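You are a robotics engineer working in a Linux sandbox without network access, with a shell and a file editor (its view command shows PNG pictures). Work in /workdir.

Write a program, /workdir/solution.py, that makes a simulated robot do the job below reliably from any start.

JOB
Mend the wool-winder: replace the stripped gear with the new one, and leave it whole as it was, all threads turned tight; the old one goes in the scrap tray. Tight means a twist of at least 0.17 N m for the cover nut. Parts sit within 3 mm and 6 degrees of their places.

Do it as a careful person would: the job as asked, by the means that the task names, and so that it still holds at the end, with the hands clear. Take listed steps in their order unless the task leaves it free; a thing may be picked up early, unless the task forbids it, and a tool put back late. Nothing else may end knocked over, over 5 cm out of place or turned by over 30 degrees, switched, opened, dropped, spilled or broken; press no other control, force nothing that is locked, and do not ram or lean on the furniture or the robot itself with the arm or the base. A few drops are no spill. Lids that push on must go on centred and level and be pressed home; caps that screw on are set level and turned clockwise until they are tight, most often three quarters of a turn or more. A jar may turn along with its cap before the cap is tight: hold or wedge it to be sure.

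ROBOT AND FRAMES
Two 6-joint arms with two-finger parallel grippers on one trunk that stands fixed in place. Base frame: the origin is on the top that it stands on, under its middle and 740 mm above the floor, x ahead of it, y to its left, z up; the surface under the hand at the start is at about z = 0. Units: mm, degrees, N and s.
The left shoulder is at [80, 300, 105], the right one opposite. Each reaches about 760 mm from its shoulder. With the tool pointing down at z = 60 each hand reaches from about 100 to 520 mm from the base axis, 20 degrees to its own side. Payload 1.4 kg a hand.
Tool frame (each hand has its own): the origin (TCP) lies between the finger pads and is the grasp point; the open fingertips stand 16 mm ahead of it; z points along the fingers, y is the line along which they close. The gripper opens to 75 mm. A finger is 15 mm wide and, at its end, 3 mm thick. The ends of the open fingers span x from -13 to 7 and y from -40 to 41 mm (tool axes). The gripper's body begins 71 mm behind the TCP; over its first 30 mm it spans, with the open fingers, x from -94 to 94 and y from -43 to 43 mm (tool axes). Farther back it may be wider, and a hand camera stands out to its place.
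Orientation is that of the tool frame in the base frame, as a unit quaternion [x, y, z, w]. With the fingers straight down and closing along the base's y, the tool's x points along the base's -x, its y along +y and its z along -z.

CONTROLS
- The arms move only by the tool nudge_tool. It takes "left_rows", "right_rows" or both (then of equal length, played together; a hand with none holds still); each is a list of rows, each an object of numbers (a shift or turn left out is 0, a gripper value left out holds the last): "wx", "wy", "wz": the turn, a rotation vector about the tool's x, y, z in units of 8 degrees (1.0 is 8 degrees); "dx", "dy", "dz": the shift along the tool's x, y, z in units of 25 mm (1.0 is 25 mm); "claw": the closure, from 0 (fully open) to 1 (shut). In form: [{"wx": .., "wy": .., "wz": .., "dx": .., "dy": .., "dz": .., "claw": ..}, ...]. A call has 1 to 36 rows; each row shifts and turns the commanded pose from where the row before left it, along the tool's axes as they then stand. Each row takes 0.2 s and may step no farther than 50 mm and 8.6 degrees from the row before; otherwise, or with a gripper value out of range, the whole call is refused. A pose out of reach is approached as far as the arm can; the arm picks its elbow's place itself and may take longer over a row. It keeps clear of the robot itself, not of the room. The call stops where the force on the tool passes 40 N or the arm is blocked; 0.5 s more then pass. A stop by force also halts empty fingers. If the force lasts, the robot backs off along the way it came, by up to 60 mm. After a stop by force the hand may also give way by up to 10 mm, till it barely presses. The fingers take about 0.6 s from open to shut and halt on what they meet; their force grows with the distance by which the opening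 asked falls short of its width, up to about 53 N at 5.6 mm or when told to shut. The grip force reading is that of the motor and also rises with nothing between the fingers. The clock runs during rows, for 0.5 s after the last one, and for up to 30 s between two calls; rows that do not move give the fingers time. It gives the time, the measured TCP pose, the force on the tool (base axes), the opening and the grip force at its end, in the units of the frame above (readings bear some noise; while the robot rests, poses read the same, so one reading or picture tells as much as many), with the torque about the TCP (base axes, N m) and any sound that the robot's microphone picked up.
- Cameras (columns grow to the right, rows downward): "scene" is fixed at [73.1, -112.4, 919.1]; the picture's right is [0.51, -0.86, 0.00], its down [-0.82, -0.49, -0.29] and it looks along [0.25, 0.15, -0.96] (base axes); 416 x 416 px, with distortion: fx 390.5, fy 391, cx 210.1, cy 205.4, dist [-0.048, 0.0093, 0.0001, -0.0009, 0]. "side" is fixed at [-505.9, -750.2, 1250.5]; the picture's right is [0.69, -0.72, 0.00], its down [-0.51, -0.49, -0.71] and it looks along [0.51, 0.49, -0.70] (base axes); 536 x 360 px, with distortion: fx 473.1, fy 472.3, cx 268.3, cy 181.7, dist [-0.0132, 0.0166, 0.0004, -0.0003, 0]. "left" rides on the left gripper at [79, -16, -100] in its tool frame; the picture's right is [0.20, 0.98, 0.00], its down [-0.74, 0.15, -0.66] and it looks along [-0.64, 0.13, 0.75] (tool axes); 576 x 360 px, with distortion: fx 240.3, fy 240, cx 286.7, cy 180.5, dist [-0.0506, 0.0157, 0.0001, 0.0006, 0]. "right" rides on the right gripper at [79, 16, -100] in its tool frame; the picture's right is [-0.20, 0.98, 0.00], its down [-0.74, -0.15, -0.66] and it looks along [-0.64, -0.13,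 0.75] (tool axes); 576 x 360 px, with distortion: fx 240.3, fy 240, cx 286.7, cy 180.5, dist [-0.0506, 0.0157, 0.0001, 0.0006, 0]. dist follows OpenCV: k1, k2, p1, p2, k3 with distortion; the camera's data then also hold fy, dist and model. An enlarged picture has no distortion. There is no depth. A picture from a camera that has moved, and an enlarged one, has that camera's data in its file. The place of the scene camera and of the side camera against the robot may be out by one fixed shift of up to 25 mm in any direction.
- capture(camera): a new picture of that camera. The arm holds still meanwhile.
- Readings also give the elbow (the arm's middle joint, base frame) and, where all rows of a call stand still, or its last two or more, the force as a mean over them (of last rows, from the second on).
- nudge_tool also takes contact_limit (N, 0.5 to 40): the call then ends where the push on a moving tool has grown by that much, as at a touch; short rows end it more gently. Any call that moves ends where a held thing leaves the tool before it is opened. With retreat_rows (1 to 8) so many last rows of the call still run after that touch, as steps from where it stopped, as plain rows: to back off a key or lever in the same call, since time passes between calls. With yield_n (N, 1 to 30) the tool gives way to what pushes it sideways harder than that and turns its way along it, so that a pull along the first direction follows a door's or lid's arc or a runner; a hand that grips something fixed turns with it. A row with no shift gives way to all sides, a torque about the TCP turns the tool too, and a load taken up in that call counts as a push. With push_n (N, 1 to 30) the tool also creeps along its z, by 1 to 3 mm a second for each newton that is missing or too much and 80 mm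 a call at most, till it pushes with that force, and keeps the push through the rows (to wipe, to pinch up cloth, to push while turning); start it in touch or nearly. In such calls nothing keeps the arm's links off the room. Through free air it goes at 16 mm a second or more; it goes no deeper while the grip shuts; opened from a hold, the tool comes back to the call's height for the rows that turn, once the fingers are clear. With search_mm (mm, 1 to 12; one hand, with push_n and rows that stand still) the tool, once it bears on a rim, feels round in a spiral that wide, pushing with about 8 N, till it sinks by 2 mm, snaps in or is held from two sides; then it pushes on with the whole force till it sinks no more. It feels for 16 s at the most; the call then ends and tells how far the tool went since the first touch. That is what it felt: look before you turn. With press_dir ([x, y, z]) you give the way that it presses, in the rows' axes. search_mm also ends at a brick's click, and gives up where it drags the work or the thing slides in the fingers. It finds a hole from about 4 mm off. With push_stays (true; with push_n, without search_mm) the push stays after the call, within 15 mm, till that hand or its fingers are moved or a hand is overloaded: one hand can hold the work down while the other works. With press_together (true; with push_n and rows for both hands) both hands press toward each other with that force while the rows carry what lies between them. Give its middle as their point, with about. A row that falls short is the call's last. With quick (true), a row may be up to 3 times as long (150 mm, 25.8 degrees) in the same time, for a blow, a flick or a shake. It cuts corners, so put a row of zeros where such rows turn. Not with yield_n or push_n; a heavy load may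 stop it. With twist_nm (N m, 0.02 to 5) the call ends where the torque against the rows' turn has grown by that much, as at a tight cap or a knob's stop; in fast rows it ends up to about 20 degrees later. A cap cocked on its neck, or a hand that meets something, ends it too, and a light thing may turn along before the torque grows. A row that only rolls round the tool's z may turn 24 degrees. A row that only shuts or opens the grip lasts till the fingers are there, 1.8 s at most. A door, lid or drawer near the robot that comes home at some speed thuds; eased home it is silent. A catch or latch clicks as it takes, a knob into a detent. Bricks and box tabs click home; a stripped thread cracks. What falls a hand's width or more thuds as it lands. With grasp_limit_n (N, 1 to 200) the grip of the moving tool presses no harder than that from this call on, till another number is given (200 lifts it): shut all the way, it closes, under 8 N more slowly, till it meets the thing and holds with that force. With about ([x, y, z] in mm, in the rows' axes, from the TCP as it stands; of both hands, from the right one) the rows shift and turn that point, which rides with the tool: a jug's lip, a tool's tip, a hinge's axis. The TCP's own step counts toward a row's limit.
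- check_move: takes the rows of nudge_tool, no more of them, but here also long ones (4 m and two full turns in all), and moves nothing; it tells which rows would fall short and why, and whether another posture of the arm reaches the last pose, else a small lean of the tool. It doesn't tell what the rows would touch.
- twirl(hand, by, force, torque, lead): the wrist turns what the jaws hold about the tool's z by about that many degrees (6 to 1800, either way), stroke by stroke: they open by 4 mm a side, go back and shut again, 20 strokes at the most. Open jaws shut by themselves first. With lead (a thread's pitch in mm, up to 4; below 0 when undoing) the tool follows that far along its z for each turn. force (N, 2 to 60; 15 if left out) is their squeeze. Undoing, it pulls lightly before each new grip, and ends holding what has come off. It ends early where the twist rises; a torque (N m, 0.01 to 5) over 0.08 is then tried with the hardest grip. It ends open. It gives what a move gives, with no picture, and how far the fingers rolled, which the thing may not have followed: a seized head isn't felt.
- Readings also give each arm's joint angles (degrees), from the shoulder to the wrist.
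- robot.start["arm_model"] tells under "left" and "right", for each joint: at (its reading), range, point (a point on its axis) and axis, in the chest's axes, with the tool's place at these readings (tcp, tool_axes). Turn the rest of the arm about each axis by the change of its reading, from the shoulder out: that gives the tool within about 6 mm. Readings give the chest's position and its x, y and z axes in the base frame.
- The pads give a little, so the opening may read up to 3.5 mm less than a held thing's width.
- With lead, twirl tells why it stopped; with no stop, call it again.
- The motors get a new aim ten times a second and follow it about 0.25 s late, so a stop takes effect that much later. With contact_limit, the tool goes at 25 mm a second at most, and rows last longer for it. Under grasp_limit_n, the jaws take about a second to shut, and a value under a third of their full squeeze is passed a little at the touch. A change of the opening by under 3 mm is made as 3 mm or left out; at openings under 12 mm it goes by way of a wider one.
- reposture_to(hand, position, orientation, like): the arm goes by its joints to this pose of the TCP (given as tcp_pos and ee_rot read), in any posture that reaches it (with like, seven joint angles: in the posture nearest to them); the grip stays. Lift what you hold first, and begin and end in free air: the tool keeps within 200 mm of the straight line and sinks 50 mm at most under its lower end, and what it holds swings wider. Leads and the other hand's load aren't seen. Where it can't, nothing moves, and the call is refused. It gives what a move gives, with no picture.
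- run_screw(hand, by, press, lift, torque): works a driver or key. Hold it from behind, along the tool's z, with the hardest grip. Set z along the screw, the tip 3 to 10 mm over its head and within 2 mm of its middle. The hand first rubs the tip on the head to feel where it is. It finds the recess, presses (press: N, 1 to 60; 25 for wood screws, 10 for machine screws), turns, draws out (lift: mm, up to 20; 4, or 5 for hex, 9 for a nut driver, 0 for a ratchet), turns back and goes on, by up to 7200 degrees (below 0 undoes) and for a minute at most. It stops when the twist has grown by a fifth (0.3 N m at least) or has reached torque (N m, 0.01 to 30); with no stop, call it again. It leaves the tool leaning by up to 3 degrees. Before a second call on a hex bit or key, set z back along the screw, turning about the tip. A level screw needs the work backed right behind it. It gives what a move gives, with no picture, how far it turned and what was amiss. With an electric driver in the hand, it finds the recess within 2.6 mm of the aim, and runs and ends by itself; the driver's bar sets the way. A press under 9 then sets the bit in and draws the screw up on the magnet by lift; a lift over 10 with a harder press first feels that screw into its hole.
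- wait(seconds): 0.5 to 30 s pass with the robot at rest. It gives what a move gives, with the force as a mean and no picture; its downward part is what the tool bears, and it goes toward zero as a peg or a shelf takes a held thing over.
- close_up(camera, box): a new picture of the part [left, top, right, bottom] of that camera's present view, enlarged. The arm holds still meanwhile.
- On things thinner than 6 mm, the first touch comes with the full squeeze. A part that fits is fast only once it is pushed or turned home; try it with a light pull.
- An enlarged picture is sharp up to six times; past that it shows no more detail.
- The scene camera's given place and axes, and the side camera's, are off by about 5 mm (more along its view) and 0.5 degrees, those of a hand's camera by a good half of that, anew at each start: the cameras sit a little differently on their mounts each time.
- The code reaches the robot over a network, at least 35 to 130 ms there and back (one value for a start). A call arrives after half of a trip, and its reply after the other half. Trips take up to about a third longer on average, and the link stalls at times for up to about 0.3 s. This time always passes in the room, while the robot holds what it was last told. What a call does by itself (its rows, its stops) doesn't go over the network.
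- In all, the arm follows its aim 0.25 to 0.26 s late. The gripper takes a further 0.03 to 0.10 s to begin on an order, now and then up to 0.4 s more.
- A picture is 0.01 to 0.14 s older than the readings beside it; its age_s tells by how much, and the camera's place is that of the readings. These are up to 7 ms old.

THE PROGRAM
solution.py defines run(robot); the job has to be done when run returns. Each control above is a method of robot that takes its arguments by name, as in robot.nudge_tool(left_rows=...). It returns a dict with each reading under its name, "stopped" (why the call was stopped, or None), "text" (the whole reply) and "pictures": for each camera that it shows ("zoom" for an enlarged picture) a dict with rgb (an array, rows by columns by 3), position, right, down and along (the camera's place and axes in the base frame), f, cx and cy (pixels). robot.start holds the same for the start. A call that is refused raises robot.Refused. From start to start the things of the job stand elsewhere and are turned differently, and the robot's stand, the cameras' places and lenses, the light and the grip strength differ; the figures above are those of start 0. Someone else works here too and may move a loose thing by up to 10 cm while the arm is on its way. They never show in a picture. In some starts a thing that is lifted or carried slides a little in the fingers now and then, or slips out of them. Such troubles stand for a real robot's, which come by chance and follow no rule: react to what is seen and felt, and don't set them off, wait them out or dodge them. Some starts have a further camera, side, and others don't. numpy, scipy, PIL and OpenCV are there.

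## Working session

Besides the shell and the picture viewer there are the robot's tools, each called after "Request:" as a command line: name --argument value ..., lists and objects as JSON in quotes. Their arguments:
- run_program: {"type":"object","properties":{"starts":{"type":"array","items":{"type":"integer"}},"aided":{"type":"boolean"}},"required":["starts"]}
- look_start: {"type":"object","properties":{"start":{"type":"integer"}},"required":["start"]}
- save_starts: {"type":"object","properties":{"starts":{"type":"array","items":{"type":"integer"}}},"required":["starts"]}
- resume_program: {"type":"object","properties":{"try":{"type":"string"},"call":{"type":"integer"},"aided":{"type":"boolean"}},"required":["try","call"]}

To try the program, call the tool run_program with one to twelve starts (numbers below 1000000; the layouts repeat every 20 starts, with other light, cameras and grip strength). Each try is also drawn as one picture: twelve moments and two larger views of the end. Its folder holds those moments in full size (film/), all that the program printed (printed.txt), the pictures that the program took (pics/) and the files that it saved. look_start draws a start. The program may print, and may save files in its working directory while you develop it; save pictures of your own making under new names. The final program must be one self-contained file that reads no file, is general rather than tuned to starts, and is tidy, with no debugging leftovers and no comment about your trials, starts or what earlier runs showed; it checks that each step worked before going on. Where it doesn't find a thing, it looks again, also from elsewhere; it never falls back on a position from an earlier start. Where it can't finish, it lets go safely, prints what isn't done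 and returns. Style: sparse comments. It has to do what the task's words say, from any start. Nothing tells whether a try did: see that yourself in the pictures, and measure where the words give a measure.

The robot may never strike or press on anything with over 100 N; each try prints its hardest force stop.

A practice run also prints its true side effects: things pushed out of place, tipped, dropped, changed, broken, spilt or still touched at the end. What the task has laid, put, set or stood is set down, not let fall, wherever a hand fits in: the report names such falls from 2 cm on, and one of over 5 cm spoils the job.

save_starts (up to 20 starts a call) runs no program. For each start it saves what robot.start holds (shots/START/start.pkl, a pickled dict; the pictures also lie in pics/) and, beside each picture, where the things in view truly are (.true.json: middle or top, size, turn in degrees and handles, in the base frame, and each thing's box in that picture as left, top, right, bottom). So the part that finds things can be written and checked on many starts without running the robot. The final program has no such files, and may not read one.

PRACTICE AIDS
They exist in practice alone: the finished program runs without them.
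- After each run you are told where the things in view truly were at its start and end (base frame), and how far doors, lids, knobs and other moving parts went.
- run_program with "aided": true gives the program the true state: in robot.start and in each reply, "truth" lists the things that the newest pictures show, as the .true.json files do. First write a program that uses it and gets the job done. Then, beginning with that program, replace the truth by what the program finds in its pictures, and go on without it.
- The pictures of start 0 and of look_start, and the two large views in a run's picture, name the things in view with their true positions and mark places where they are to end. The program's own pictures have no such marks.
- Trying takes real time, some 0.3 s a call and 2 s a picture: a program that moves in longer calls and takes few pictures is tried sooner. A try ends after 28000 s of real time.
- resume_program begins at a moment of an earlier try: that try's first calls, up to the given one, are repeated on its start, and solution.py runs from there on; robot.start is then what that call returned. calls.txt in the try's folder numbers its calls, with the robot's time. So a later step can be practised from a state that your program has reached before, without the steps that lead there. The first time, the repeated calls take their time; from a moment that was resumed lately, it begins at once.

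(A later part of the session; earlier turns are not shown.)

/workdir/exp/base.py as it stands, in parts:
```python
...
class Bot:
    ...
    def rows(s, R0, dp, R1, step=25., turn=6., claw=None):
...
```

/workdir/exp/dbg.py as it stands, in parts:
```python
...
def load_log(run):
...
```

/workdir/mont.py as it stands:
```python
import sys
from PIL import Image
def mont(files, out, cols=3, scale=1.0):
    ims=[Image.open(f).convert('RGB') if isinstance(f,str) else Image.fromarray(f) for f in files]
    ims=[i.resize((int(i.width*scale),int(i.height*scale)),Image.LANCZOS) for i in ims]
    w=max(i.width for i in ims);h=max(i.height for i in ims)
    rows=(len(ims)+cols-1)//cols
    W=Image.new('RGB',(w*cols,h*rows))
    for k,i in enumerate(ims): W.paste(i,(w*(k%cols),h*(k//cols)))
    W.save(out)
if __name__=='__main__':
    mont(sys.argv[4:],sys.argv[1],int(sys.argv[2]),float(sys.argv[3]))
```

```bash
cd /workdir && cat src/g_bench.py src/h_job.py exp/e6.py exp/harness.py
```

```text
# ---------------------------------------------------------------- the bench

class Part:
    """T is its pose in the frame of its holder: the winder, an arm or, with None, the bench."""

    def __init__(self, name, solids, seat, grip=0.0, width=0.0):
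        self.name, self.solids, self.seat, self.grip, self.width = name, solids, seat, grip, width
        self.skin, self.hulls = skin_of(solids), [planes_of(solid.points) for solid in solids]
        self.height, self.radius = self.skin[:, 2].max(), norm(self.skin[:, :2], axis=1).max()
        self.holder, self.T = 'winder', seat


class Bench:
    def __init__(self, robot):
        self.robot, self.belief = robot, Belief()
        self.left, self.right = self.arms = [Arm(robot, self.belief, name) for name in ('left', 'right')]
        self.base = Part('base', BASE, np.eye(4))
        self.cover = Part('cover', COVER, flat(-15, 0, 39.4), 22.5, 9.4)
        self.nuts = [Part('nut', NUT, flat(x, 0, 44.4), 21, 24) for x in STUD_X]
        self.wheel = Part('hand wheel', WHEEL, flat(DRIVE_X, 0, 46.4), 17.5, 54)
        self.cone = Part('cone', CONE, flat(SPINDLE_X, 0, 46.4), 48, 30)
        self.old = Part('stripped gear', GEAR, flat(IDLER_X, 0, 20), 18, 35)
        self.new = Part('new gear', GEAR, self.old.seat, 18, 35)
        self.tray = Part('tray', TRAY, np.eye(4))
        self.parts = [self.base, self.cover, *self.nuts, self.wheel, self.cone, self.old, self.new, self.tray]
        self.new.holder = self.tray.holder = None
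        self.board = flat(0, 0, -999)

    def pose_of(self, part):
        if part.holder is None:
            return part.T
        return (self.belief.winder() if part.holder == 'winder' else part.holder.pose()) @ part.T

    def hand_over(self, part, holder):
        T = self.pose_of(part)
        for arm in self.arms:
            arm.held = part if arm is holder else None if arm.held is part else arm.held
        part.holder, part.T = holder, np.eye(4)
        part.T = inv(self.pose_of(part)) @ T

    def obstacles(self, arm, skip=()):
        points = [put(self.pose_of(part), part.skin) for part in self.parts
                  if part not in skip and part.holder is not arm]
        points += [put(other.pose(), hand_skin(round(other.width))) for other in self.arms
                   if other is not arm]
        return np.vstack(points + [put(self.board, LEAFLET)])

    @staticmethod
    def clearance(points, poses, width, load=None):
        """How near the hand, and a load given as (part, pose in the tool), comes to the points."""
        hulls, least = [solid.pieces[0] for solid in hand_solids(round(width))], 20.0
        for T in poses:
            local = (points - T[:3, 3]) @ T[:3, :3]
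            near = local[local[:, 2] < 36]
            near = near[(np.abs(near[:, :2]) < (120, 90)).all(1)]
            least = min(least, gap_to(hulls, near))
            if load:
                near = put(inv(load[1]), local)
                least = min(least, gap_to(load[0].hulls, near[near[:, 2] > -20]))
        return least

    def travel(self, arm, goal, skip=()):
        """Go up as little as clears everything, across and down."""
        start, points = arm.pose(), self.obstacles(arm, skip)
        load = arm.held and (arm.held, arm.held.T)
        lowest = max(start[2, 3], goal[2, 3], 36 + (arm.held.T[2, 3] if load else 16))
        if norm((goal - start)[:2, 3]) < 15 and norm(turn_of(inv(start) @ goal)) < 10:
            corners = [start, goal]
        else:
            for height in np.arange(lowest, 260, 8):
                over = [arm.leaned(raised(T, height - T[2, 3])) for T in (start, goal)]
                if self.clearance(points, arm.line(*over, 12, 8), arm.width, load) > 7:
                    break
            else:
                raise Setback('there is no free way')
            corners = [start, *over, goal]
        poses = [T for A, B in zip(corners, corners[1:]) if norm(untwist(inv(A) @ B)) > 0.1 for T in arm.line(A, B)]
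        if not arm.follow(poses):
            raise Setback('the hand was stopped on its way')

    def screens(self, arm, parts):
        """All that may hide the parts from the arm's camera, in that camera's frame."""
        back = inv(arm.camera())
        found = [(solid, back @ self.pose_of(part)) for part in self.parts if part not in parts
                 for solid in part.solids]
        return found + [(solid, back @ other.pose()) for other in self.arms
                        for solid in finger_solids(round(other.width))]

    def sight_winder(self, arm, rough=False):
        winder = self.belief.winder()
        parts = [part for part in self.parts if part.holder == 'winder']
        solids = [(solid, part.T) for part in parts for solid in part.solids]
        centre = put(inv(winder), arm.pose()[:3, 3]) * (1, 1, 0) + (0, 0, 40)
        views = arm.look([(put(winder, (x, 0, 30)), 100) for x in (-95, -10, 85)])
        screens, guess = self.screens(arm, parts), inv(arm.camera()) @ winder
        if rough:
            guess = Fit(views[:1], solids, guess, [10, 10, 10, 5, 5, 5], screens, centre, (16, 8, 3)).T
        fit = Fit(views, solids, guess, [3, 3, 3, 1, 1, 1], screens, centre, (5, 2, 1))
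        gap = self.belief.update(arm, fit, centre)
        return fit, gap


# ---------------------------------------------------------------- the job

class Job(Bench):
    def rest(self, arm):
        side = np.sign(arm.foot[1])
        self.travel(arm, downward((210, side * 490, 150), side * 50))

    def survey(self):
        view = View(self.robot.capture(camera='scene')['pictures']['scene'])
        self.board, _ = search(view, view.T, MARKS['board'], BOARD_TOP, (300, 0), (100, 200), range(-102, -77, 4), 8)
        middle = self.board[:2, 3]
        winder, _ = search(view, view.T, MARKS['base'] + MARKS['winder'], 0, middle, (150, 370), range(-180, 180, 10), 12)
        self.tray.T, _ = search(view, view.T, MARKS['tray'], BOARD_TOP, middle, (190, 400), range(-180, 0, 12), 10)
        self.new.T, _ = search(view, view.T, MARKS['new gear'], BOARD_TOP, middle, (170, 400), [0], 5)
        self.belief.set_winder(winder)

    def viewpoint(self, arm, point, back, z, roll):
        yaw = arm.azimuth(point) + roll
        return arm.leaned(downward(put(flat(point[0], point[1], z, yaw), (-back, 0, 0)), yaw))

    def calibrate(self):
        arm, seen = self.left, self.belief.winder()
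        for x, roll in ((-40, 0), (-90, 45), (40, -45)):
            self.travel(arm, self.viewpoint(arm, put(self.belief.winder(), (x, 0, 0)), 40, 155, roll))
            if roll == 0:
                view, yaw = arm.look()[0], yaw_of(seen)
                T, score = search(view, arm.camera(), MARKS['base'] + MARKS['winder'], 0, seen[:2, 3], (60, 60),
                                  yaw + np.arange(-12, 13, 4), 6)
                say('search', brief(T), score)
                self.belief.set_winder(T)
            fit, gap = self.sight_winder(arm, roll == 0)
            say('sight', '%.2f' % fit.match, fit.count, gap, brief(self.belief.winder()))
        shift = frame((self.belief.winder() - seen)[:3, 3])
        self.board, self.tray.T, self.new.T = shift @ self.board, shift @ self.tray.T, shift @ self.new.T

    def opening(self, part):
        return min(75, part.width + 20)

    def ease(self, arm, T, width, points):
        """How well the hand gets to a pose and up from it: 1 with room to spare, below 0 not at all."""
        room = self.clearance(points, [raised(T, dz) for dz in (0, 12, 25)], width)
        return min(1, (room - 1.5) / 8, (min(arm.slack(T), arm.slack(raised(T, 20))) - 2) / 6)

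    def grasps(self, arm, part, places):
        """The grasps, in the part's frame, that serve at all these poses of it, the best first."""
        points, found = self.obstacles(arm, [part]), []
        for yaw in (90, 270) if part is self.cover else range(0, 360, 10):
            grasp = downward((0, 0, part.grip), yaw)
            ease = min(self.ease(arm, T @ grasp, self.opening(part), points) for T in places)
            roll = max(abs(wrap(yaw_of(T) + yaw - arm.azimuth(T[:3, 3]))) for T in places)
            if ease > 0:
                found.append((ease - roll / 1000, grasp))
        return [grasp for _, grasp in sorted(found, key=lambda item: -item[0])]

    def free_places(self, part, near, more=()):
        """Poses on the board where the part stands clear of all else, the handiest first."""
        back, taken = inv(self.board), np.ones((75, 190), np.uint8)
        taken[:4] = taken[-4:] = taken[:, :4] = taken[:, -4:] = 0
        inside = cv2.distanceTransform(taken, cv2.DIST_L2, 5) * 4
        taken[:] = 1

        def cells(points):
            return tuple(np.moveaxis(np.clip(np.round(points[..., 1::-1] / 4 + (37, 94.5)), 0, (74, 189)).astype(int), -1, 0))

        for other, T in [(p, self.pose_of(p)) for p in self.parts if p is not part and p.holder not in self.arms] + list(more):
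            taken[cells(put(back @ T, other.skin))] = 0
        free = cv2.distanceTransform(taken, cv2.DIST_L2, 5) * 4
        spots = np.array([(x, y, 0) for x in range(-360, 361, 12) for y in range(-132, 133, 12)], float)
        rim, found = part.skin[part.skin[:, 2] < 3][::3], []
        wanted = 70 if part is self.cone else 45
        for yaw in range(-75, 91, 15) if part is self.cover else [yaw_of(back @ self.pose_of(part))]:
            under = cells(spots[:, None] + rim @ turn((0, 0, yaw)).T)
            room, edge = free[under].min(1), inside[under].min(1)
            cost = norm(put(self.board, spots)[:, :2] - near, axis=1) + 6 * np.maximum(wanted - room, 0)
            cost += 4 * np.maximum(25 - edge, 0)
            found += [(c, self.board @ flat(*spot, yaw)) for c, spot, fits in zip(cost, spots, (room > 14) & (edge > 5)) if fits]
        return [T for _, T in sorted(found, key=lambda item: item[0])]

    def parking(self, arm, part, grasp, more=()):
        points = np.vstack([self.obstacles(arm, [part])] + [put(T, other.skin) for other, T in more])
        here, best = self.pose_of(part), (0, None)
        for rank, T in enumerate(self.free_places(part, here[:2, 3], more)[:400]):
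            if 170 < norm(T[:2, 3] - arm.foot) < 440:
                best = max(best, (self.ease(arm, T @ grasp, self.opening(part), points), T), key=lambda item: item[0])
                if best[0] > 1 - rank / 300:
                    break
        if best[1] is None:
            raise Setback('there is no room for the ' + part.name)
        return best[1]

    def hold_pose(self, arm, spot, hands):
        """The most upright pose in which the shut hand bears on a spot clear of the other hand, and its tip."""
        points = np.vstack([put(self.pose_of(p), p.skin) for p in self.parts] + [put(self.board, LEAFLET)])
        others, best = np.vstack([put(T, hand_skin(width)) for T, width in hands]), (0, None, None)
        for lean, swing, roll in product(range(20, 61, 10), range(-60, 61, 20), range(-100, 101, 25)):
            R = turn((0, 0, arm.azimuth(spot) + swing)) @ turn((0, -lean, 0)) @ downward(spot, roll - swing)[:3, :3]
            tip = np.r_[np.clip(-30 * R[2, :2], (-4, -2.5), (5, 2.5)), 16]
            T, merit = frame(spot - R @ tip, R), 1.2 - lean / 100 - abs(swing) / 1000
            if merit > best[0]:
                merit *= min(1, (self.clearance(others, [T, raised(T, 20)], 0) - 2) / 12)
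            if merit > best[0]:
                merit *= min(1, (self.clearance(points, [raised(T, 12), raised(T, 30)], 0) - 3) / 5)
            if merit > best[0]:
                merit *= min(1, (min(arm.slack(T), arm.slack(raised(T, 30))) - 2) / 8)
            if merit > best[0]:
                best = (merit, T, tip)
        return best

    def hold_down(self, arm, T, tip):
        winder = self.belief.winder()
        arm.jaws(0, 20)
        for height in (70, 30):
            self.travel(arm, arm.leaned(raised(self.belief.winder() @ inv(winder) @ T, height)))
            fit, gap = self.sight_winder(arm, True)
            say('hold sight', '%.2f' % fit.match, fit.count, gap, brief(self.belief.winder()))
        T = self.belief.winder() @ inv(winder) @ T
        arm.go(raised(T, 6))
        arm.settle(raised(T, 6), 0.8)
        arm.go(raised(T, -6), 1.5, contact_limit=4)
        say('hold touch', (arm.pose() - T)[:3, 3], arm.force)
        aim = T = arm.pose()
        for force in (8, 16, 24):
            last, aim = aim, arm.bearing(T, np.array([0, 0, -force]), tip)
            arm.go(aim, 3, last)
            say('hold push', (arm.pose() - T)[:3, 3], turn_of(arm.pose() @ inv(T)), arm.force, arm.torque)
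            record(arm, aim)
        return T, aim

    def seize(self, arm, part, grasp, force=200):
        arm.jaws(self.opening(part))
        self.travel(arm, arm.leaned(raised(self.pose_of(part) @ grasp, 26)))
        fit, gap = self.sight_winder(arm)
        say('sight', '%.2f' % fit.match, fit.count, gap, brief(self.belief.winder()))
        T = self.pose_of(part) @ grasp
        arm.go(raised(T, 20))
        arm.go(T, 4, contact_limit=8)
        arm.settle(T)
        say('at grasp', untwist(inv(T) @ arm.pose()), arm.force)
        arm.jaws(0, force)
        say('gripped', untwist(inv(T) @ arm.pose()), arm.force, arm.width)
        return T

    def set_down(self, arm, place):
        part = arm.held
        T = place @ inv(part.T)
        self.travel(arm, raised(T, 8))
        arm.go(raised(T, -6), 1.5, contact_limit=4)
        say('set down', untwist(inv(T) @ arm.pose()), arm.force, arm.width)
        self.hand_over(part, None)
        part.T = flat(*part.T[:2, 3], BOARD_TOP, yaw_of(part.T))
        arm.jaws(self.opening(part))
        arm.go(raised(arm.pose(), 25))

    def roll_range(self, arm, nut, T):
        """The widest span of yaws through which the open hand can roll at a nut."""
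        points, best, run = self.obstacles(arm, [nut]), [], []
        for yaw in arm.azimuth(T[:3, 3]) + np.arange(-120, 121, 4):
            pose = downward(T[:3, 3], yaw)
            free = self.clearance(points, [pose], nut.width + 10) > 4 and arm.slack(pose) > 6
            run = run + [yaw] if free else []
            best = max(best, run, key=len)
        return best[0], best[-1]

    def stroke(self, p, start, end, rise=0.0):
        count = int(abs(end - start) / 8.2) + 1
        return [downward(p + (0, 0, rise * share), start + (end - start) * share)
                for share in np.arange(1, count + 1) / count]


def park(job, arm):
    part = arm.held
    more = [(job.cover, job.free_places(job.cover, job.belief.winder()[:2, 3])[0])] if job.cover.holder == 'winder' else []
    place = job.parking(arm, part, inv(part.T), more); say('park', brief(place), [brief(m[1]) for m in more])
    job.set_down(arm, place); tell(job, part.name.split()[-1]); say('  believed', brief(part.T))

def pull(job, part, spot):
    arm, other = job.left, job.right
    spot = put(job.belief.winder(), spot); P = job.pose_of(part); t = time.time()
    G = job.grasps(arm, part, [P]); grasp = min(G[:max(1, len(G) * 3 // 4)], key=lambda g: put(g, hand_skin(job.opening(part)))[:, 0].max())
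    ease, H, tip = job.hold_pose(other, spot, [(raised(P @ grasp, dz), job.opening(part)) for dz in (0, 26)])
    say('hold', ease, brief(H), brief(P @ grasp), time.time() - t)
    arm.jaws(job.opening(part)); job.travel(arm, arm.leaned(raised(P @ grasp, 26)))
    H, aim = job.hold_down(other, H, tip)
    T = job.seize(arm, part, grasp, 40); T = arm.pose()
    job.hand_over(part, arm); last = T
    for k in range(1, 9):
        A = arm.bearing(T, np.array([0, 0, 4. * k])); arm.go(A, 1, aim=last); last = A
        say('  pull', 4 * k, (arm.pose() - T)[:3, 3], turn_of(arm.pose() @ inv(T)), arm.force, job.robot.last['right_force'], arm.width)
        if arm.heard or arm.pose()[2, 3] - T[2, 3] > 6: break
        record(arm, A)
    arm.go(raised(T, 22))
    tell(job, 'base', part.name.split()[-1])
    other.go(raised(H, 25), aim=aim); say('released', brief(other.pose()), brief(raised(H, 25)))
    job.travel(other, other.leaned(frame((H[:3, 3] + (210, -490, 150)) / 2 * (1, 1, 0) + (0, 0, 130), H[:3, :3])))
    park(job, arm)

def unscrew(job, nut):
    arm = job.left; P = job.pose_of(nut); low, high = job.roll_range(arm, nut, raised(P, nut.grip)); say('range', low, high)
    T = job.seize(arm, nut, inv(P) @ downward(put(P, (0, 0, nut.grip)), low)); p = T[:3, 3].copy(); total = 0
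    for k in range(60):
        t = time.time()
        arm.follow(job.stroke(p, low, high, (high - low) / 360), downward(p, low)); total += high - low; p[2] += (high - low) / 360; T = downward(p, high)
        say('stroke', k, 'turns %.2f' % (total / 360), (arm.pose() - T)[:3, 3], turn_of(arm.pose() @ inv(T)), arm.force, arm.torque, arm.width, '%.0f s' % (time.time() - t))
        if total > 2.5 * 360:
            A = arm.bearing(T, np.array([0, 0, 7.])); arm.go(A, 2, T); say('   try', (A - T)[:3, 3], (arm.pose() - T)[:3, 3], arm.force)
            tell(job, 'nut')
            if arm.force[2] > -3 and arm.pose()[2, 3] - T[2, 3] > 0.6 * (A - T)[2, 3]: break
            arm.go(T, 2, A)
        arm.jaws(nut.width + 10)
        arm.follow(job.stroke(p, high, low)); arm.settle(downward(p, low)); arm.jaws(0)
    job.hand_over(nut, arm); nut.T = inv(downward((0, 0, nut.grip), 0))
    arm.go(raised(T, 25), 3, contact_limit=5); tell(job, 'nut', 'base'); checkpoint(job, 'nut in hand')
    arm.look([(put(job.belief.winder(), (nut.seat[0, 3], 0, 50)), 50)])
    park(job, arm)

def run(robot):
    job = Job(Logged(robot))
    for arm in job.arms: job.rest(arm); arm.find_fingertips()
    job.survey(); job.calibrate(); tell(job, 'base')
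    checkpoint(job, 'calibrated')
    pull(job, job.cone, (112, -8, 19.7)); checkpoint(job, 'cone off')
    pull(job, job.wheel, (76, 0, 62.4)); job.rest(job.right); checkpoint(job, 'wheel off')
    for nut in job.nuts: unscrew(job, nut); checkpoint(job, 'nut off')

# ================= development harness (not part of the final program)
import pickle, time, sys, os, types
np.set_printoptions(precision=2, suppress=True, linewidth=200)
OUT = open('dev.txt', 'a') if not globals().get('OFFLINE') else sys.stdout
def say(*a):
    print(*a, file=OUT); OUT.flush()
class Logged:
    def __init__(s, robot, n=0):
        s.r, s.n, s.log, s.truth, s.start, s.Refused, s.t = robot, n, [], {}, robot.start, robot.Refused, 0
        s.keep('start', {}, robot.start, 0)
    def keep(s, name, kw, rep, dt):
        for t in rep.get('truth') or []: s.truth[t['name']] = t
        r = dict(rep); s.t = r.get('time_s', s.t)
        r['pictures'] = {c: {k: v for k, v in p.items() if k != 'rgb'} for c, p in (rep.get('pictures') or {}).items()}
        with open('log.pkl', 'ab') as f: pickle.dump(dict(n=s.n, name=name, kw=kw, rep=r, dt=dt), f)
        s.last = rep
    def __getattr__(s, name):
        def call(**kw):
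            t = time.time(); rep = getattr(s.r, name)(**kw); s.n += 1
            s.keep(name, kw, rep, time.time() - t)
            if rep.get('stopped') or rep.get('heard'): say('      [%d] %s heard=%s' % (s.n, (rep.get('stopped') or '')[:110], rep.get('heard')))
            return rep
        return call
def _register():
    m = types.ModuleType('sol_dev'); sys.modules['sol_dev'] = m
    for k, v in list(globals().items()):
        if isinstance(v, type) and v.__module__ in (__name__, 'sol_dev', 'builtins') and k[0].isupper() and v.__name__ == k:
            v.__module__ = 'sol_dev'; setattr(m, k, v)
def checkpoint(job, tag=''):
    _register()
    class P(pickle.Pickler):
        def persistent_id(s, o): return 'robot' if isinstance(o, Logged) else None
    with open('ck_%04d.pkl' % job.robot.n, 'wb') as f: P(f).dump(job)
    say('== checkpoint', job.robot.n, tag, 't=%.0f' % job.robot.t)
def restore(run, n, robot):
    _register()
    class U(pickle.Unpickler):
        def persistent_load(s, p): return robot
    return U(open('/workdir/runs/%s/ck_%04d.pkl' % (run, n), 'rb')).load()
def tell(job, *names, cam='left'):
    r = job.robot.capture(camera=cam)
    for t in r.get('truth') or []:
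        if any(n in t['name'] for n in names): say('      truth', t['name'], t.get('centre'), t['yaw'], t.get('tilt'), t.get('foot_top_z'))
def brief(T): return '(%.1f %.1f %.1f yaw %.1f tilt %.1f)' % (*T[:3, 3], yaw_of(T @ downward((0, 0, 0), 0)) if T[2, 2] < 0 else yaw_of(T), min(tilt_of(T), 180 - tilt_of(T)))
def record(arm, aim):
    with open('stiff.pkl', 'ab') as f: pickle.dump((arm.name, arm.reading_for(aim, arm.q)[1], arm.q, arm.force, arm.torque), f)
```

```bash
cd /workdir && cat exp/dbg.py; cat build.sh; grep -v stroke runs/009_start12/dev.txt | cut -c1-170 | grep -v -e "try" -e "truth" | head -90
```

```text
import pickle, glob, sys, time
from PIL import Image
for f in sorted(glob.glob('/workdir/src/[a-z]_*.py')): exec(compile(open(f).read(), f, 'exec'))
np.set_printoptions(precision=2, suppress=True, linewidth=170)
def show(fit, k=0, scale=2.0, crop=True):
    p = fit.probes[k]; v = p.view
    im = cv2.resize(v.rgb, None, fx=scale, fy=scale, interpolation=cv2.INTER_CUBIC)
    uv = (v.project(put(fit.T, p.rows[:, :3])) + .5) * scale - .5
    t = p.weigh(fit.T, 0.3)[1]
    for q, w in zip(uv, t):
        cv2.circle(im, tuple(np.int32(q * 16)), 16, (255, 255, 0) if w > .5 else (255, 0, 255), -1, cv2.LINE_AA, 4)
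    if crop:
        lo = np.maximum(uv.min(0) - 25, 0).astype(int); hi = (uv.max(0) + 25).astype(int)
        im = im[lo[1]:hi[1], lo[0]:hi[0]]
    return im
def wire(im, v, T, solid, scale, col=(0, 255, 255)):
    uv = (v.project(put(T, solid.points)) + .5) * scale - .5
    cv2.polylines(im, [cv2.convexHull(np.int32(uv * 16))], True, col, 1, cv2.LINE_AA, 4)
def sheet(ims, out='/workdir/pics/m.png', width=1900):
    x = y = h = 0; pos = []
    for im in ims:
        if x + im.shape[1] > width and x: x = 0; y += h; h = 0
        pos.append((x, y)); x += im.shape[1] + 2; h = max(h, im.shape[0] + 2)
    W = Image.new('RGB', (max(p[0] + im.shape[1] for p, im in zip(pos, ims)), y + h))
    for p, im in zip(pos, ims): W.paste(Image.fromarray(np.ascontiguousarray(im)), p)
    W.save(out)
def shots(run, h='left'):
    """groups of pictures at one hand pose: (index, reading, [views], truth)"""
    L = pickle.load(open(f'/workdir/runs/{run}/log.pkl', 'rb')); out = []; last = None; fresh = True
    for i, l in enumerate(L):
        r = l['rep']
        if h + '_tcp_pos' in r: last = r; fresh = True
        if l['kw'].get('camera') == h:
            if fresh: out.append((i, last, [], r.get('truth'))); fresh = False
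            out[-1][2].append(View(list(r['pictures'].values())[0]))
    return out
def tool_of(r, h='left'): return frame(r[h + '_tcp_pos'], Rotation.from_quat(r[h + '_ee_rot']).as_matrix())
OFFLINE = True
os_ = __import__('os')
exec(compile(open('/workdir/exp/harness.py').read(), 'harness', 'exec'))
def load_log(run):
    L = []
    with open(f'/workdir/runs/{run}/log.pkl', 'rb') as f:
        while True:
            try: L.append(pickle.load(f))
            except EOFError: break
    files = sorted(glob.glob(f'/workdir/runs/{run}/pics/*.png'), key=lambda f: int(f.split('/')[-1].split('_')[0]))
    todo = [l for l in L[1:] if l['rep']['pictures']]
    later = [f for f in files if not f.split('/')[-1].startswith('000_')]
    if len(later) != len(todo): print('pictures', len(later), 'calls', len(todo))
    for l, f in zip(todo, later[-len(todo):] if len(later) > len(todo) else later): l['file'] = f
    return L
def with_rgb(run, l):
    for c, p in l['rep'].get('pictures', {}).items():
        if 'rgb' not in p: p['rgb'] = np.array(Image.open(l.get('file') or '/workdir/runs/%s/pics/000_%s.png' % (run, c)).convert('RGB'))
    return l['rep']
class Replay:
    """gives the logged replies in order"""
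    Refused = RuntimeError
    def __init__(s, run, n=0):
        s.run, s.L, s.n, s.t = run, {l['n']: l for l in load_log(run)}, n, 0
        s.start = with_rgb(run, s.L[0]) if 0 in s.L else None
    def __getattr__(s, name):
        def call(**kw):
            s.n += 1; l = s.L[s.n]; assert l['name'] == name, (s.n, l['name'], name)
            s.last = with_rgb(s.run, l); return s.last
        return call
def replay(run, n): return restore(run, n, Replay(run, n))
import json
def truths(s):
    def things(f):
        j = json.load(open(f)); return j if isinstance(j, list) else j['things']
    return {t['name']: t for f in sorted(glob.glob(f'/workdir/shots/{s}/pics/*.true.json')) for t in things(f) if 'centre' in t and t['centre'][2] > 0}
def true_job(s, robot=None):
    st = pickle.load(open(f'/workdir/shots/{s}/start.pkl', 'rb')); T = truths(s)
    job = Job(robot or types.SimpleNamespace(start=st)); P = lambda n, z: flat(*T[n]['centre'][:2], z, T[n]['yaw'])
    job.belief.set_winder(P('winder base', 0)); job.board = P('project board', 6); job.tray.T = P('scrap tray', 6); job.new.T = P('new gear', 6)
    return job
#!/bin/bash
# build.sh            -> final solution.py ;  build.sh exp/x.py -> dev build
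cd /workdir
if [ -z "$1" ]; then cat src/[a-z]_*.py > solution.py; else cat src/[a-z]_*.py exp/harness.py "$@" > solution.py; fi
python3 -m py_compile solution.py && rm -rf __pycache__
tips 0.79 0.87 [  83.9   -17.09 -103.53]
tips 0.83 0.87 [ 75.1   11.74 -97.86]
search (337.8 187.8 0.0 yaw -86.0 tilt 0.0) 0.6017461466521065
sight 0.81 1532 [-2.82 -0.25 -2.08  0.12  0.15 -0.87] (335.1 189.6 0.0 yaw -86.9 tilt 0.0)
sight 0.82 1066 [-0.53  2.38 -0.15 -0.12  0.4   0.15] (334.5 189.2 0.0 yaw -88.9 tilt 0.0)
sight 0.84 1506 [ 1.82 -0.69  1.07  0.3  -0.3  -0.22] (332.0 187.7 0.0 yaw -89.7 tilt 0.0)
== checkpoint 25 calibrated t=20
hold 1.0 (323.9 72.6 35.7 yaw 154.8 tilt 20.0) (332.1 164.7 94.4 yaw 0.3 tilt 0.0) 0.35952019691467285
hold sight 0.00 0 [-0.  0. -0. -0.  0. -0.] (332.0 187.7 0.0 yaw -89.7 tilt 0.0)
hold sight 0.71 1503 [-7.41 -0.64  5.12  0.29  2.68  0.21] (331.0 185.8 0.0 yaw -90.3 tilt 0.0)
      [38] stopped in row 9 (right hand): the force on the tool changed by as much as was asked; the commanded pose now l heard=None
hold touch [-0.53 -0.1   1.67] [-0.3  1.9  2.4]
hold push [-0.21 -0.31 -1.2 ] [-0.06  0.25  0.03] [-1.8 -3.1  6.3] [-0.02  0.02  0.03]
hold push [-0.9  -0.44 -2.55] [-0.24 -0.07 -0.03] [-2.6 -2.5 14. ] [0.01 0.12 0.05]
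hold push [-1.09 -0.74 -3.43] [-0.26 -0.16 -0.16] [-4.2 -3.7 19.3] [-0.01  0.14  0.03]
sight 0.81 1489 [-0.14  0.2   0.34 -0.28 -0.28  0.09] (330.7 186.2 0.0 yaw -90.2 tilt 0.0)
at grasp [ -0.13   0.37 -14.9    0.22  -0.1   -0.09] [1.3 0.2 0.4]
gripped [ -0.44  -0.73 -14.89   0.22  -0.21   0.03] [-0.06 -0.06  0.38] 28.5
  pull 4 [0.51 0.29 1.1 ] [ 0. -0. -0.] [-1.6  1.1 -1.2] [-2.9, -3.2, 17.4] 28.5
  pull 8 [0.51 0.48 1.5 ] [ 0.01 -0.01 -0.  ] [-2.7  0.5 -5.7] [-3.9, -3.0, 19.2] 28.5
  pull 12 [0.12 0.07 1.69] [-0.11 -0.01 -0.  ] [-1.2  0.  -7.6] [-3.4, -2.9, 17.8] 28.5
  pull 16 [0.19 0.68 2.09] [-0.22 -0.13  0.11] [ 2.  -0.7 -5.8] [-3.2, -2.2, 17.4] 28.5
  pull 20 [-0.    0.38  2.28] [-0.22 -0.13  0.11] [ 0.4  0.7 -7.9] [-2.8, -3.5, 19.0] 28.5
      [60]  heard=pop
  pull 24 [0.44 0.36 6.78] [-0.33 -0.36  0.22] [ 0.6 -0.5 -1.1] [-3.7, -3.6, 17.1] 28.5
released (321.1 71.6 62.1 yaw 154.3 tilt 20.2) (321.2 70.7 62.4 yaw 154.3 tilt 20.2)
park (281.1 -36.3 6.0 yaw -90.1 tilt 0.0) ['(218.8 179.0 6.0 yaw -89.4 tilt 0.0)']
      [66] stopped in row 6 (left hand): the force on the tool changed by as much as was asked; the commanded pose now li heard=None
set down [ 1.84 -0.99 -6.21  0.32  0.34  0.22] [0.  1.7 0. ] 28.1
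  believed (278.9 -37.6 6.0 yaw -90.3 tilt 0.0)
== checkpoint 69 cone off t=80
hold 0.8799999999999999 (333.1 105.0 78.3 yaw 6.6 tilt 30.0) (330.9 238.2 63.9 yaw -90.2 tilt 0.0) 1.414320707321167
hold sight 0.78 1202 [-3.28 -0.71  0.09 -0.61  0.2   0.39] (331.3 187.8 0.0 yaw -89.8 tilt 0.0)
hold sight 0.82 1264 [-0.62 -0.41 -0.77 -0.17  0.06  0.02] (331.3 188.0 0.0 yaw -89.7 tilt 0.0)
      [85] stopped in row 7 (right hand): the force on the tool changed by as much as was asked; the commanded pose now l heard=None
hold touch [-0.57  0.49 -0.19] [ 0.3 -1.1  1.3]
hold push [-0.11 -0.05 -2.19] [-0.15  0.22  0.04] [-1.2 -2.1  7.1] [-0.03  0.05  0.  ]
hold push [-0.22 -0.26 -3.46] [-0.19  0.75  0.29] [-1.  -1.9 10. ] [-0.03  0.06  0.  ]
hold push [-0.82 -0.49 -4.96] [0.13 1.39 0.22] [-0.5 -5.7 16.8] [ 0.    0.07 -0.04]
sight 0.86 1575 [-1.3   0.89  0.55  0.12 -0.02  0.19] (331.2 188.5 0.0 yaw -89.7 tilt 0.0)
at grasp [ 0.3  -0.47 -0.11  0.19  0.1   0.05] [-1.2  0.4  0.3]
gripped [ 0.7   0.14 -0.02 -0.06  0.02 -0.19] [0.63 0.05 0.19] 53.0
  pull 4 [ 0.29 -0.48  0.6 ] [ 0.25 -0.07 -0.16] [ 0.5 -0.6 -0.5] [0.0, -3.6, 16.2] 53.0
  pull 8 [0.49 0.2  1.1 ] [ 0.25 -0.07  0.08] [-0.9  0.6 -3.2] [-1.5, -4.0, 16.6] 53.0
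  pull 12 [0.48 0.49 1.3 ] [ 0.25 -0.4  -0.  ] [ 0.3  0.  -4.2] [-0.2, -4.0, 17.2] 53.0
  pull 16 [ 0.76 -0.12  1.7 ] [ 0.08 -0.08  0.  ] [ -1.7   2.3 -11.8] [-1.3, -5.3, 17.0] 53.0
  pull 20 [ 0.76 -0.6   1.8 ] [ 0.01 -0.32 -0.  ] [ 0.2  0.  -9.1] [-1.1, -4.4, 16.6] 53.0
  pull 24 [ 0.77 -0.4   2.  ] [ 0.01 -0.32  0.08] [  0.    1.9 -11.6] [-1.1, -3.4, 16.4] 53.0
  pull 28 [ 0.67 -0.7   2.3 ] [ 0.1  -0.56 -0.  ] [  1.    1.8 -14.4] [-0.9, -4.9, 16.8] 53.0
      [109]  heard=pop
  pull 32 [2.13 0.86 9.01] [ 0.51 -0.96  0.08] [-1.2 -0.9 -1.1] [-0.6, -4.0, 17.0] 53.0
released (333.6 107.4 102.8 yaw 7.4 tilt 30.0) (333.9 107.3 103.1 yaw 7.2 tilt 30.2)
park (264.6 383.6 6.0 yaw -89.5 tilt 0.0) ['(218.7 191.0 6.0 yaw -89.4 tilt 0.0)']
      [115] stopped in row 9 (left hand): the force on the tool changed by as much as was asked; the commanded pose now li heard=None
set down [ 0.28  0.1  -0.49 -0.23  0.07 -0.  ] [0.2 0.3 0.7] 53.0
  believed (264.7 383.9 6.0 yaw -89.5 tilt 0.0)
== checkpoint 119 wheel off t=140
range -121.14342422496287 118.85657577503713
sight 0.86 784 [-0.55  0.48 -0.08  0.39  0.03 -0.02] (331.0 189.0 0.0 yaw -89.7 tilt 0.0)
at grasp [ 0.15  0.02  0.16  0.09 -0.17 -0.11] [-1.   0.4 -0.5]
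gripped [ 0.22 -0.24 -0.23  0.19 -0.11 -0.2 ] [ 0.24 -0.16  0.2 ] 23.4
== checkpoint 207 nut in hand t=325
park (348.7 372.5 6.0 yaw 118.8 tilt 0.0) ['(218.7 191.0 6.0 yaw -89.4 tilt 0.0)']
      [211] stopped in row 9 (left hand): the force on the tool changed by as much as was asked; the commanded pose now li heard=None
set down [ 0.16  0.49 -0.68 -0.21  0.31 -0.01] [-1.3  0.1 -0.1] 23.8
  believed (348.3 372.0 6.0 yaw 118.8 tilt 0.0)
== checkpoint 214 nut off t=332
range -6.5489231963494134 81.45107680365058
sight 0.83 1495 [-0.93  0.35  0.24 -0.56 -0.1   0.12] (331.5 188.8 0.0 yaw -89.7 tilt 0.0)
at grasp [-0.1  -0.11 -0.44 -0.03  0.13  0.51] [0.3 1.4 0.8]
gripped [ 0.08 -0.3   0.06 -0.15  0.14  0.28] [0.2  0.47 0.47] 23.8
== checkpoint 429 nut in hand t=615
park (253.2 323.4 6.0 yaw 81.7 tilt 0.0) ['(218.7 191.0 6.0 yaw -89.4 tilt 0.0)']
      [433] stopped in row 8 (left hand): the force on the tool changed by as much as was asked; the commanded pose now li heard=None
set down [-0.36  0.39  0.1  -0.12  0.16  0.13] [ 0.1 -1.2 -0.6] 23.8
  believed (252.8 323.8 6.0 yaw 81.6 tilt 0.0)
== checkpoint 436 nut off t=624
```

```bash
cd /workdir && ls runs/009_start0/pics | tail -30; tail -12 runs/009_start0/calls.txt; cat shots/0/*.true.json 2>/dev/null | head -5; ls shots/0 shots/0/pics; python3 -c "
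import json
d=json.load(open('shots/0/pics/000_scene.true.json'))
for t in (d if isinstance(d,list) else d.get('things',d)): print(t)
"
```

```text
453_left.json
453_left.png
460_left.json
460_left.png
472_left.json
472_left.png
479_left.json
479_left.png
490_left.json
490_left.png
501_left.json
501_left.png
509_left.json
509_left.png
516_left.json
516_left.png
528_left.json
528_left.png
539_left.json
539_left.png
547_left.json
547_left.png
549_left.json
549_left.png
550_left.json
550_left.png
551_zoom.json
551_zoom.png
557_left.json
557_left.png
496 689.4 s nudge_tool
497 690.8 s nudge_tool
498 690.9 s capture
499 693.3 s nudge_tool
500 693.4 s capture
501 693.4 s capture
502 693.5 s close_up
503 696.5 s nudge_tool
504 698.8 s nudge_tool
505 699.8 s nudge_tool
506 700.7 s nudge_tool
507 700.8 s capture
shots/0:
pics
start.pkl

shots/0/pics:
000_left.json
000_left.png
000_left.true.json
000_right.json
000_right.png
000_right.true.json
000_scene.json
000_scene.png
000_scene.true.json
000_side.json
000_side.png
000_side.true.json
{'name': 'winder base', 'centre': [337.0, 159.0, 52.0], 'size': [260.0, 85.0, 91.0], 'yaw': -67.0, 'tilt': 0, 'foot_top_z': [6.0, 97.0], 'box': [115, 146, 224, 193]}
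{'name': 'gear cover', 'centre': [331.0, 173.0, 48.0], 'size': [214.0, 40.0, 19.0], 'yaw': -67.0, 'tilt': 0, 'foot_top_z': [39.0, 58.0], 'box': [118, 150, 208, 177]}
{'name': 'drive gear', 'centre': [317.0, 207.0, 38.0], 'size': [53.0, 53.0, 36.0], 'yaw': -67.0, 'tilt': 0, 'foot_top_z': [20.0, 56.0], 'box': [138, 169, 157, 176]}
{'name': 'new gear', 'centre': [222.0, -159.0, 15.0], 'size': [35.0, 35.0, 18.0], 'yaw': -103.0, 'tilt': 0, 'foot_top_z': [6.0, 24.0], 'box': [252, 267, 269, 285]}
{'name': 'cover nut', 'centre': [296.0, 257.0, 53.0], 'size': [25.0, 25.0, 18.0], 'yaw': -67.0, 'tilt': 0, 'foot_top_z': [44.0, 62.0], 'box': [119, 151, 131, 163]}
{'name': 'cover nut', 'centre': [367.0, 89.0, 53.0], 'size': [25.0, 25.0, 18.0], 'yaw': -67.0, 'tilt': 0, 'foot_top_z': [44.0, 62.0], 'box': [195, 161, 205, 173]}
{'name': 'hand wheel', 'centre': [317.0, 207.0, 65.0], 'size': [54.0, 54.0, 38.0], 'yaw': -67.0, 'tilt': 0, 'foot_top_z': [46.0, 84.0], 'box': [135, 149, 158, 171]}
{'name': 'winding cone', 'centre': [346.0, 138.0, 84.0], 'size': [50.0, 48.0, 76.0], 'yaw': -56.0, 'tilt': 0, 'foot_top_z': [46.0, 122.0], 'box': [168, 147, 188, 175]}
{'name': 'stripped gear', 'centre': [334.0, 166.0, 29.0], 'size': [35.0, 35.0, 18.0], 'yaw': -60.0, 'tilt': 0, 'foot_top_z': [20.0, 38.0]}
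{'name': 'scrap', 'top': [373.0, -235.0, 10.0], 'size': [94.0, 79.0], 'yaw': -91.0}
{'name': 'scrap tray', 'centre': [373.0, -235.0, 17.0], 'size': [100.0, 85.0, 22.0], 'yaw': -91.0, 'tilt': 0, 'foot_top_z': [6.0, 28.0], 'box': [293, 211, 347, 262]}
{'name': 'project board', 'centre': [317.0, 61.0, 3.0], 'size': [740.0, 280.0, 6.0], 'yaw': -91.0, 'tilt': 0, 'foot_top_z': [0.0, 6.0], 'box': [57, 91, 361, 329]}
{'name': 'winder leaflet', 'centre': [579.0, 29.0, 133.0], 'size': [420.0, 193.0, 265.0], 'yaw': -91.0, 'tilt': 0, 'foot_top_z': [0.0, 265.0], 'box': [175, -7, 388, 190]}
```

```bash
cd /workdir && python3 mont.py pics/m.png 2 1.6 runs/009_start0/pics/550_left.png runs/009_start0/pics/551_zoom.png runs/009_start0/pics/557_left.png start0/pics/000_side.png; ls runs/009_start0/film
```

```text
00_0s.png
01_32s.png
02_54s.png
03_94s.png
04_118s.png
05_168s.png
06_214s.png
07_313s.png
08_391s.png
09_538s.png
10_630s.png
11_701s.png
```

View /workdir/pics/m.png

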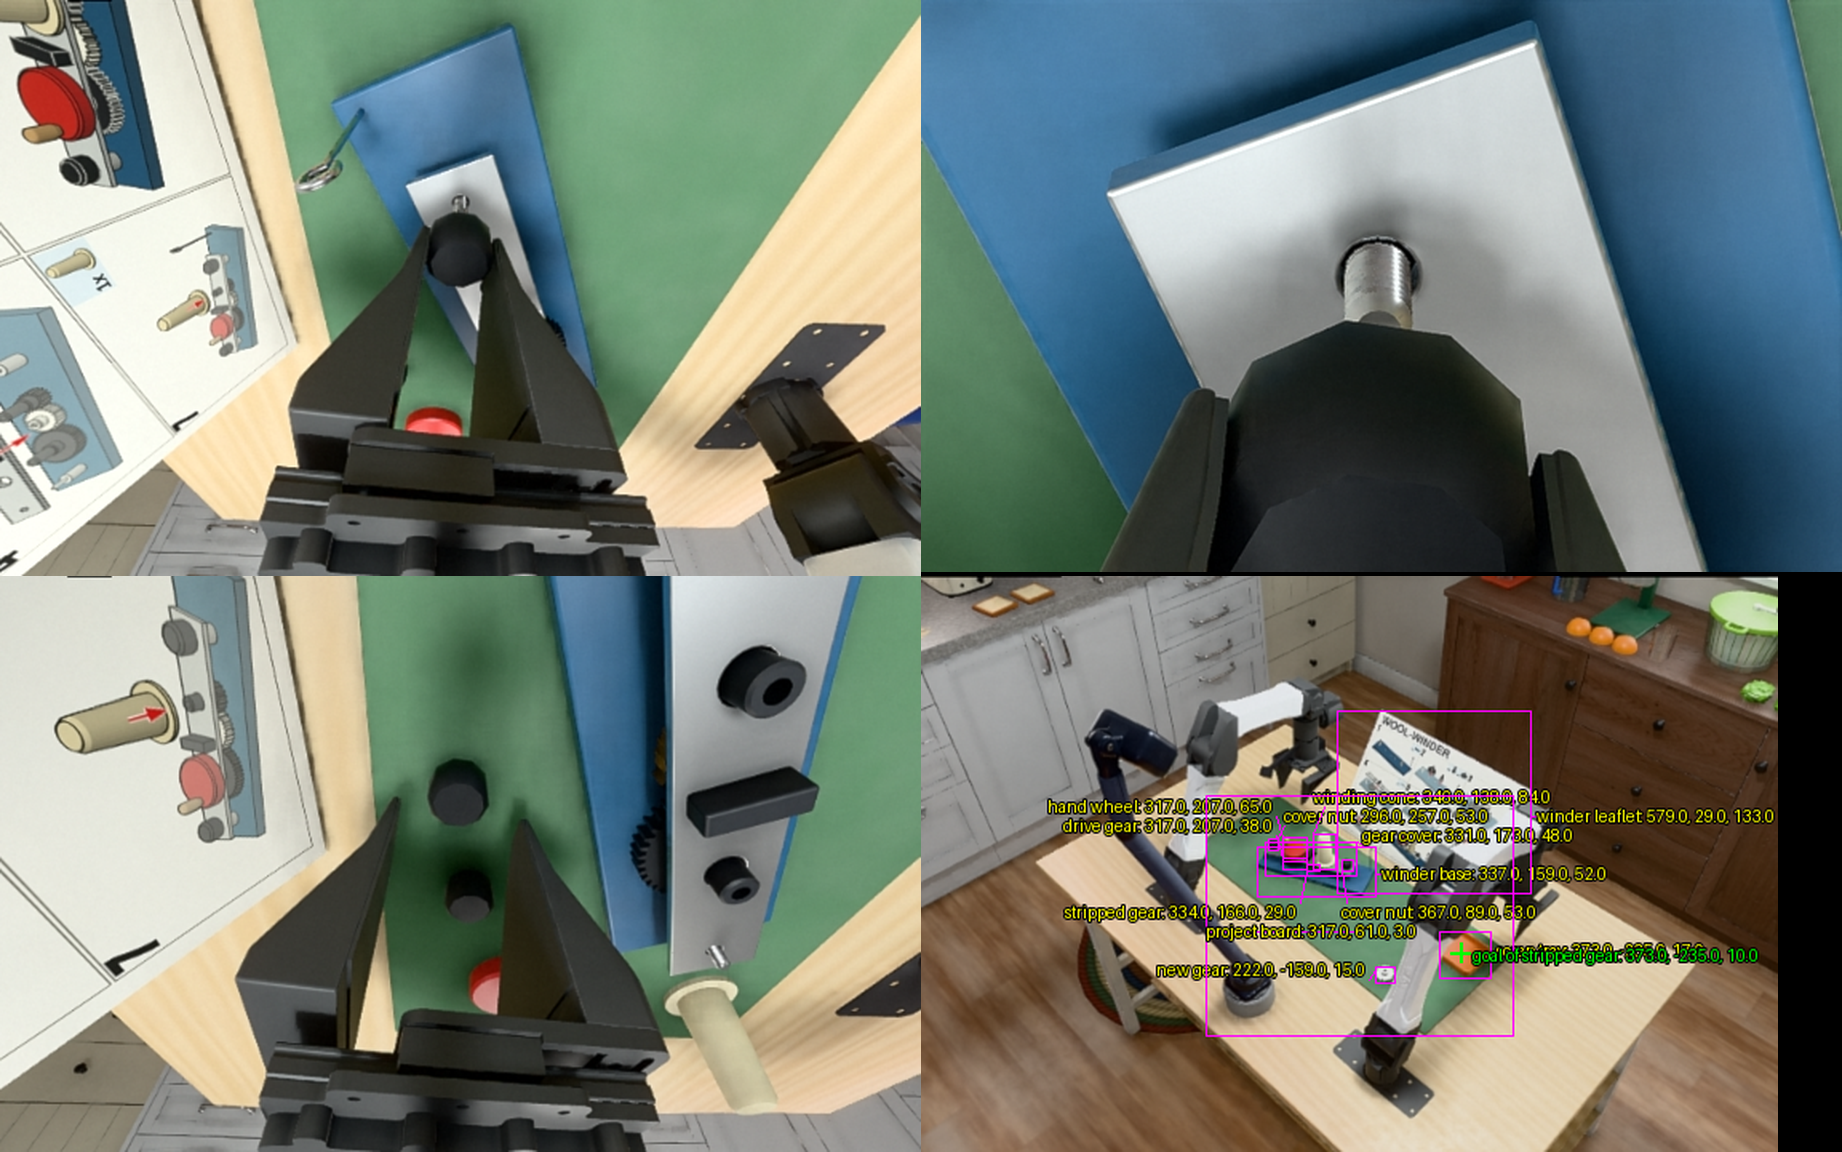

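```bash
cd /workdir && cat > /tmp/a.py <<'E'
exec(open('/workdir/exp/dbg.py').read())
L = load_log('009_start0')
t0 = 0
for l in L[105:135] + L[222:245] + L[498:]:
    t = l['rep'].get('time_s', t0)
    kw = l['kw']; rows = kw.get('left_rows') or kw.get('right_rows') or []
    print(l['n'], l['name'], len(rows), 'claw' if rows and 'claw' in rows[0] else '', 'sim %.1f real %.1f' % (t - t0, l['dt'])); t0 = t
print(sum(l['dt'] for l in L), sum(l['dt'] for l in L if l['name'] != 'nudge_tool'))
E
python3 /tmp/a.py
```

```text
105 nudge_tool 9  sim 126.3 real 5.0
106 nudge_tool 13  sim 2.5 real 4.4
107 nudge_tool 1 claw sim 1.0 real 1.3
108 nudge_tool 2  sim 1.0 real 1.2
109 capture 0  sim 0.0 real 0.8
110 nudge_tool 14  sim 3.5 real 4.1
111 nudge_tool 1 claw sim 1.3 real 1.9
112 nudge_tool 12  sim 3.0 real 4.1
113 capture 0  sim 0.0 real 0.8
114 close_up 0  sim 0.0 real 0.5
115 close_up 0  sim 0.0 real 0.5
116 close_up 0  sim 0.0 real 0.5
117 nudge_tool 2  sim 1.8 real 1.9
118 nudge_tool 7  sim 2.0 real 2.7
119 nudge_tool 1 claw sim 0.9 real 3.7
120 nudge_tool 30  sim 6.7 real 39.2
121 nudge_tool 1 claw sim 1.0 real 3.2
122 nudge_tool 30  sim 6.6 real 9.4
123 nudge_tool 1  sim 0.8 real 1.0
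124 nudge_tool 1  sim 0.8 real 1.5
125 nudge_tool 1  sim 0.8 real 1.0
126 nudge_tool 1 claw sim 0.9 real 4.1
127 nudge_tool 30  sim 6.7 real 44.3
128 nudge_tool 1 claw sim 1.0 real 4.5
129 nudge_tool 30  sim 6.7 real 9.0
130 nudge_tool 1  sim 0.7 real 1.3
131 nudge_tool 1  sim 0.8 real 1.0
132 nudge_tool 1  sim 0.8 real 1.4
133 nudge_tool 1  sim 0.7 real 1.2
134 nudge_tool 1 claw sim 1.0 real 3.7
222 capture 0  sim 0.0 real 0.6
223 nudge_tool 1 claw sim 176.1 real 1.1
224 nudge_tool 16  sim 3.8 real 4.3
225 capture 0  sim 0.0 real 0.6
226 close_up 0  sim 0.0 real 0.6
227 close_up 0  sim 0.0 real 0.5
228 close_up 0  sim 0.0 real 0.5
229 nudge_tool 2  sim 1.8 real 1.5
230 nudge_tool 6  sim 1.8 real 1.8
231 nudge_tool 1  sim 0.8 real 0.8
232 nudge_tool 1  sim 0.8 real 0.9
233 nudge_tool 1 claw sim 1.5 real 5.4
234 nudge_tool 8  sim 2.2 real 11.7
235 nudge_tool 1 claw sim 0.9 real 2.0
236 nudge_tool 8  sim 2.4 real 2.9
237 nudge_tool 1  sim 0.7 real 1.2
238 nudge_tool 1  sim 0.8 real 1.0
239 nudge_tool 1  sim 0.8 real 1.2
240 nudge_tool 1 claw sim 1.0 real 3.8
241 nudge_tool 8  sim 2.2 real 12.4
242 nudge_tool 1 claw sim 1.0 real 2.4
243 nudge_tool 8  sim 2.1 real 2.4
244 nudge_tool 1  sim 0.8 real 0.9
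498 capture 0  sim 0.0 real 0.6
499 nudge_tool 9  sim 312.5 real 4.5
500 capture 0  sim 0.0 real 0.6
501 capture 0  sim 0.0 real 0.5
502 close_up 0  sim 0.0 real 0.5
503 nudge_tool 10  sim 3.2 real 5.2
504 nudge_tool 11  sim 2.3 real 3.9
505 nudge_tool 1 claw sim 1.0 real 1.1
506 nudge_tool 2  sim 0.9 real 0.9
507 capture 0  sim 0.0 real 0.5
2130.597535610199 62.660948753356934
```

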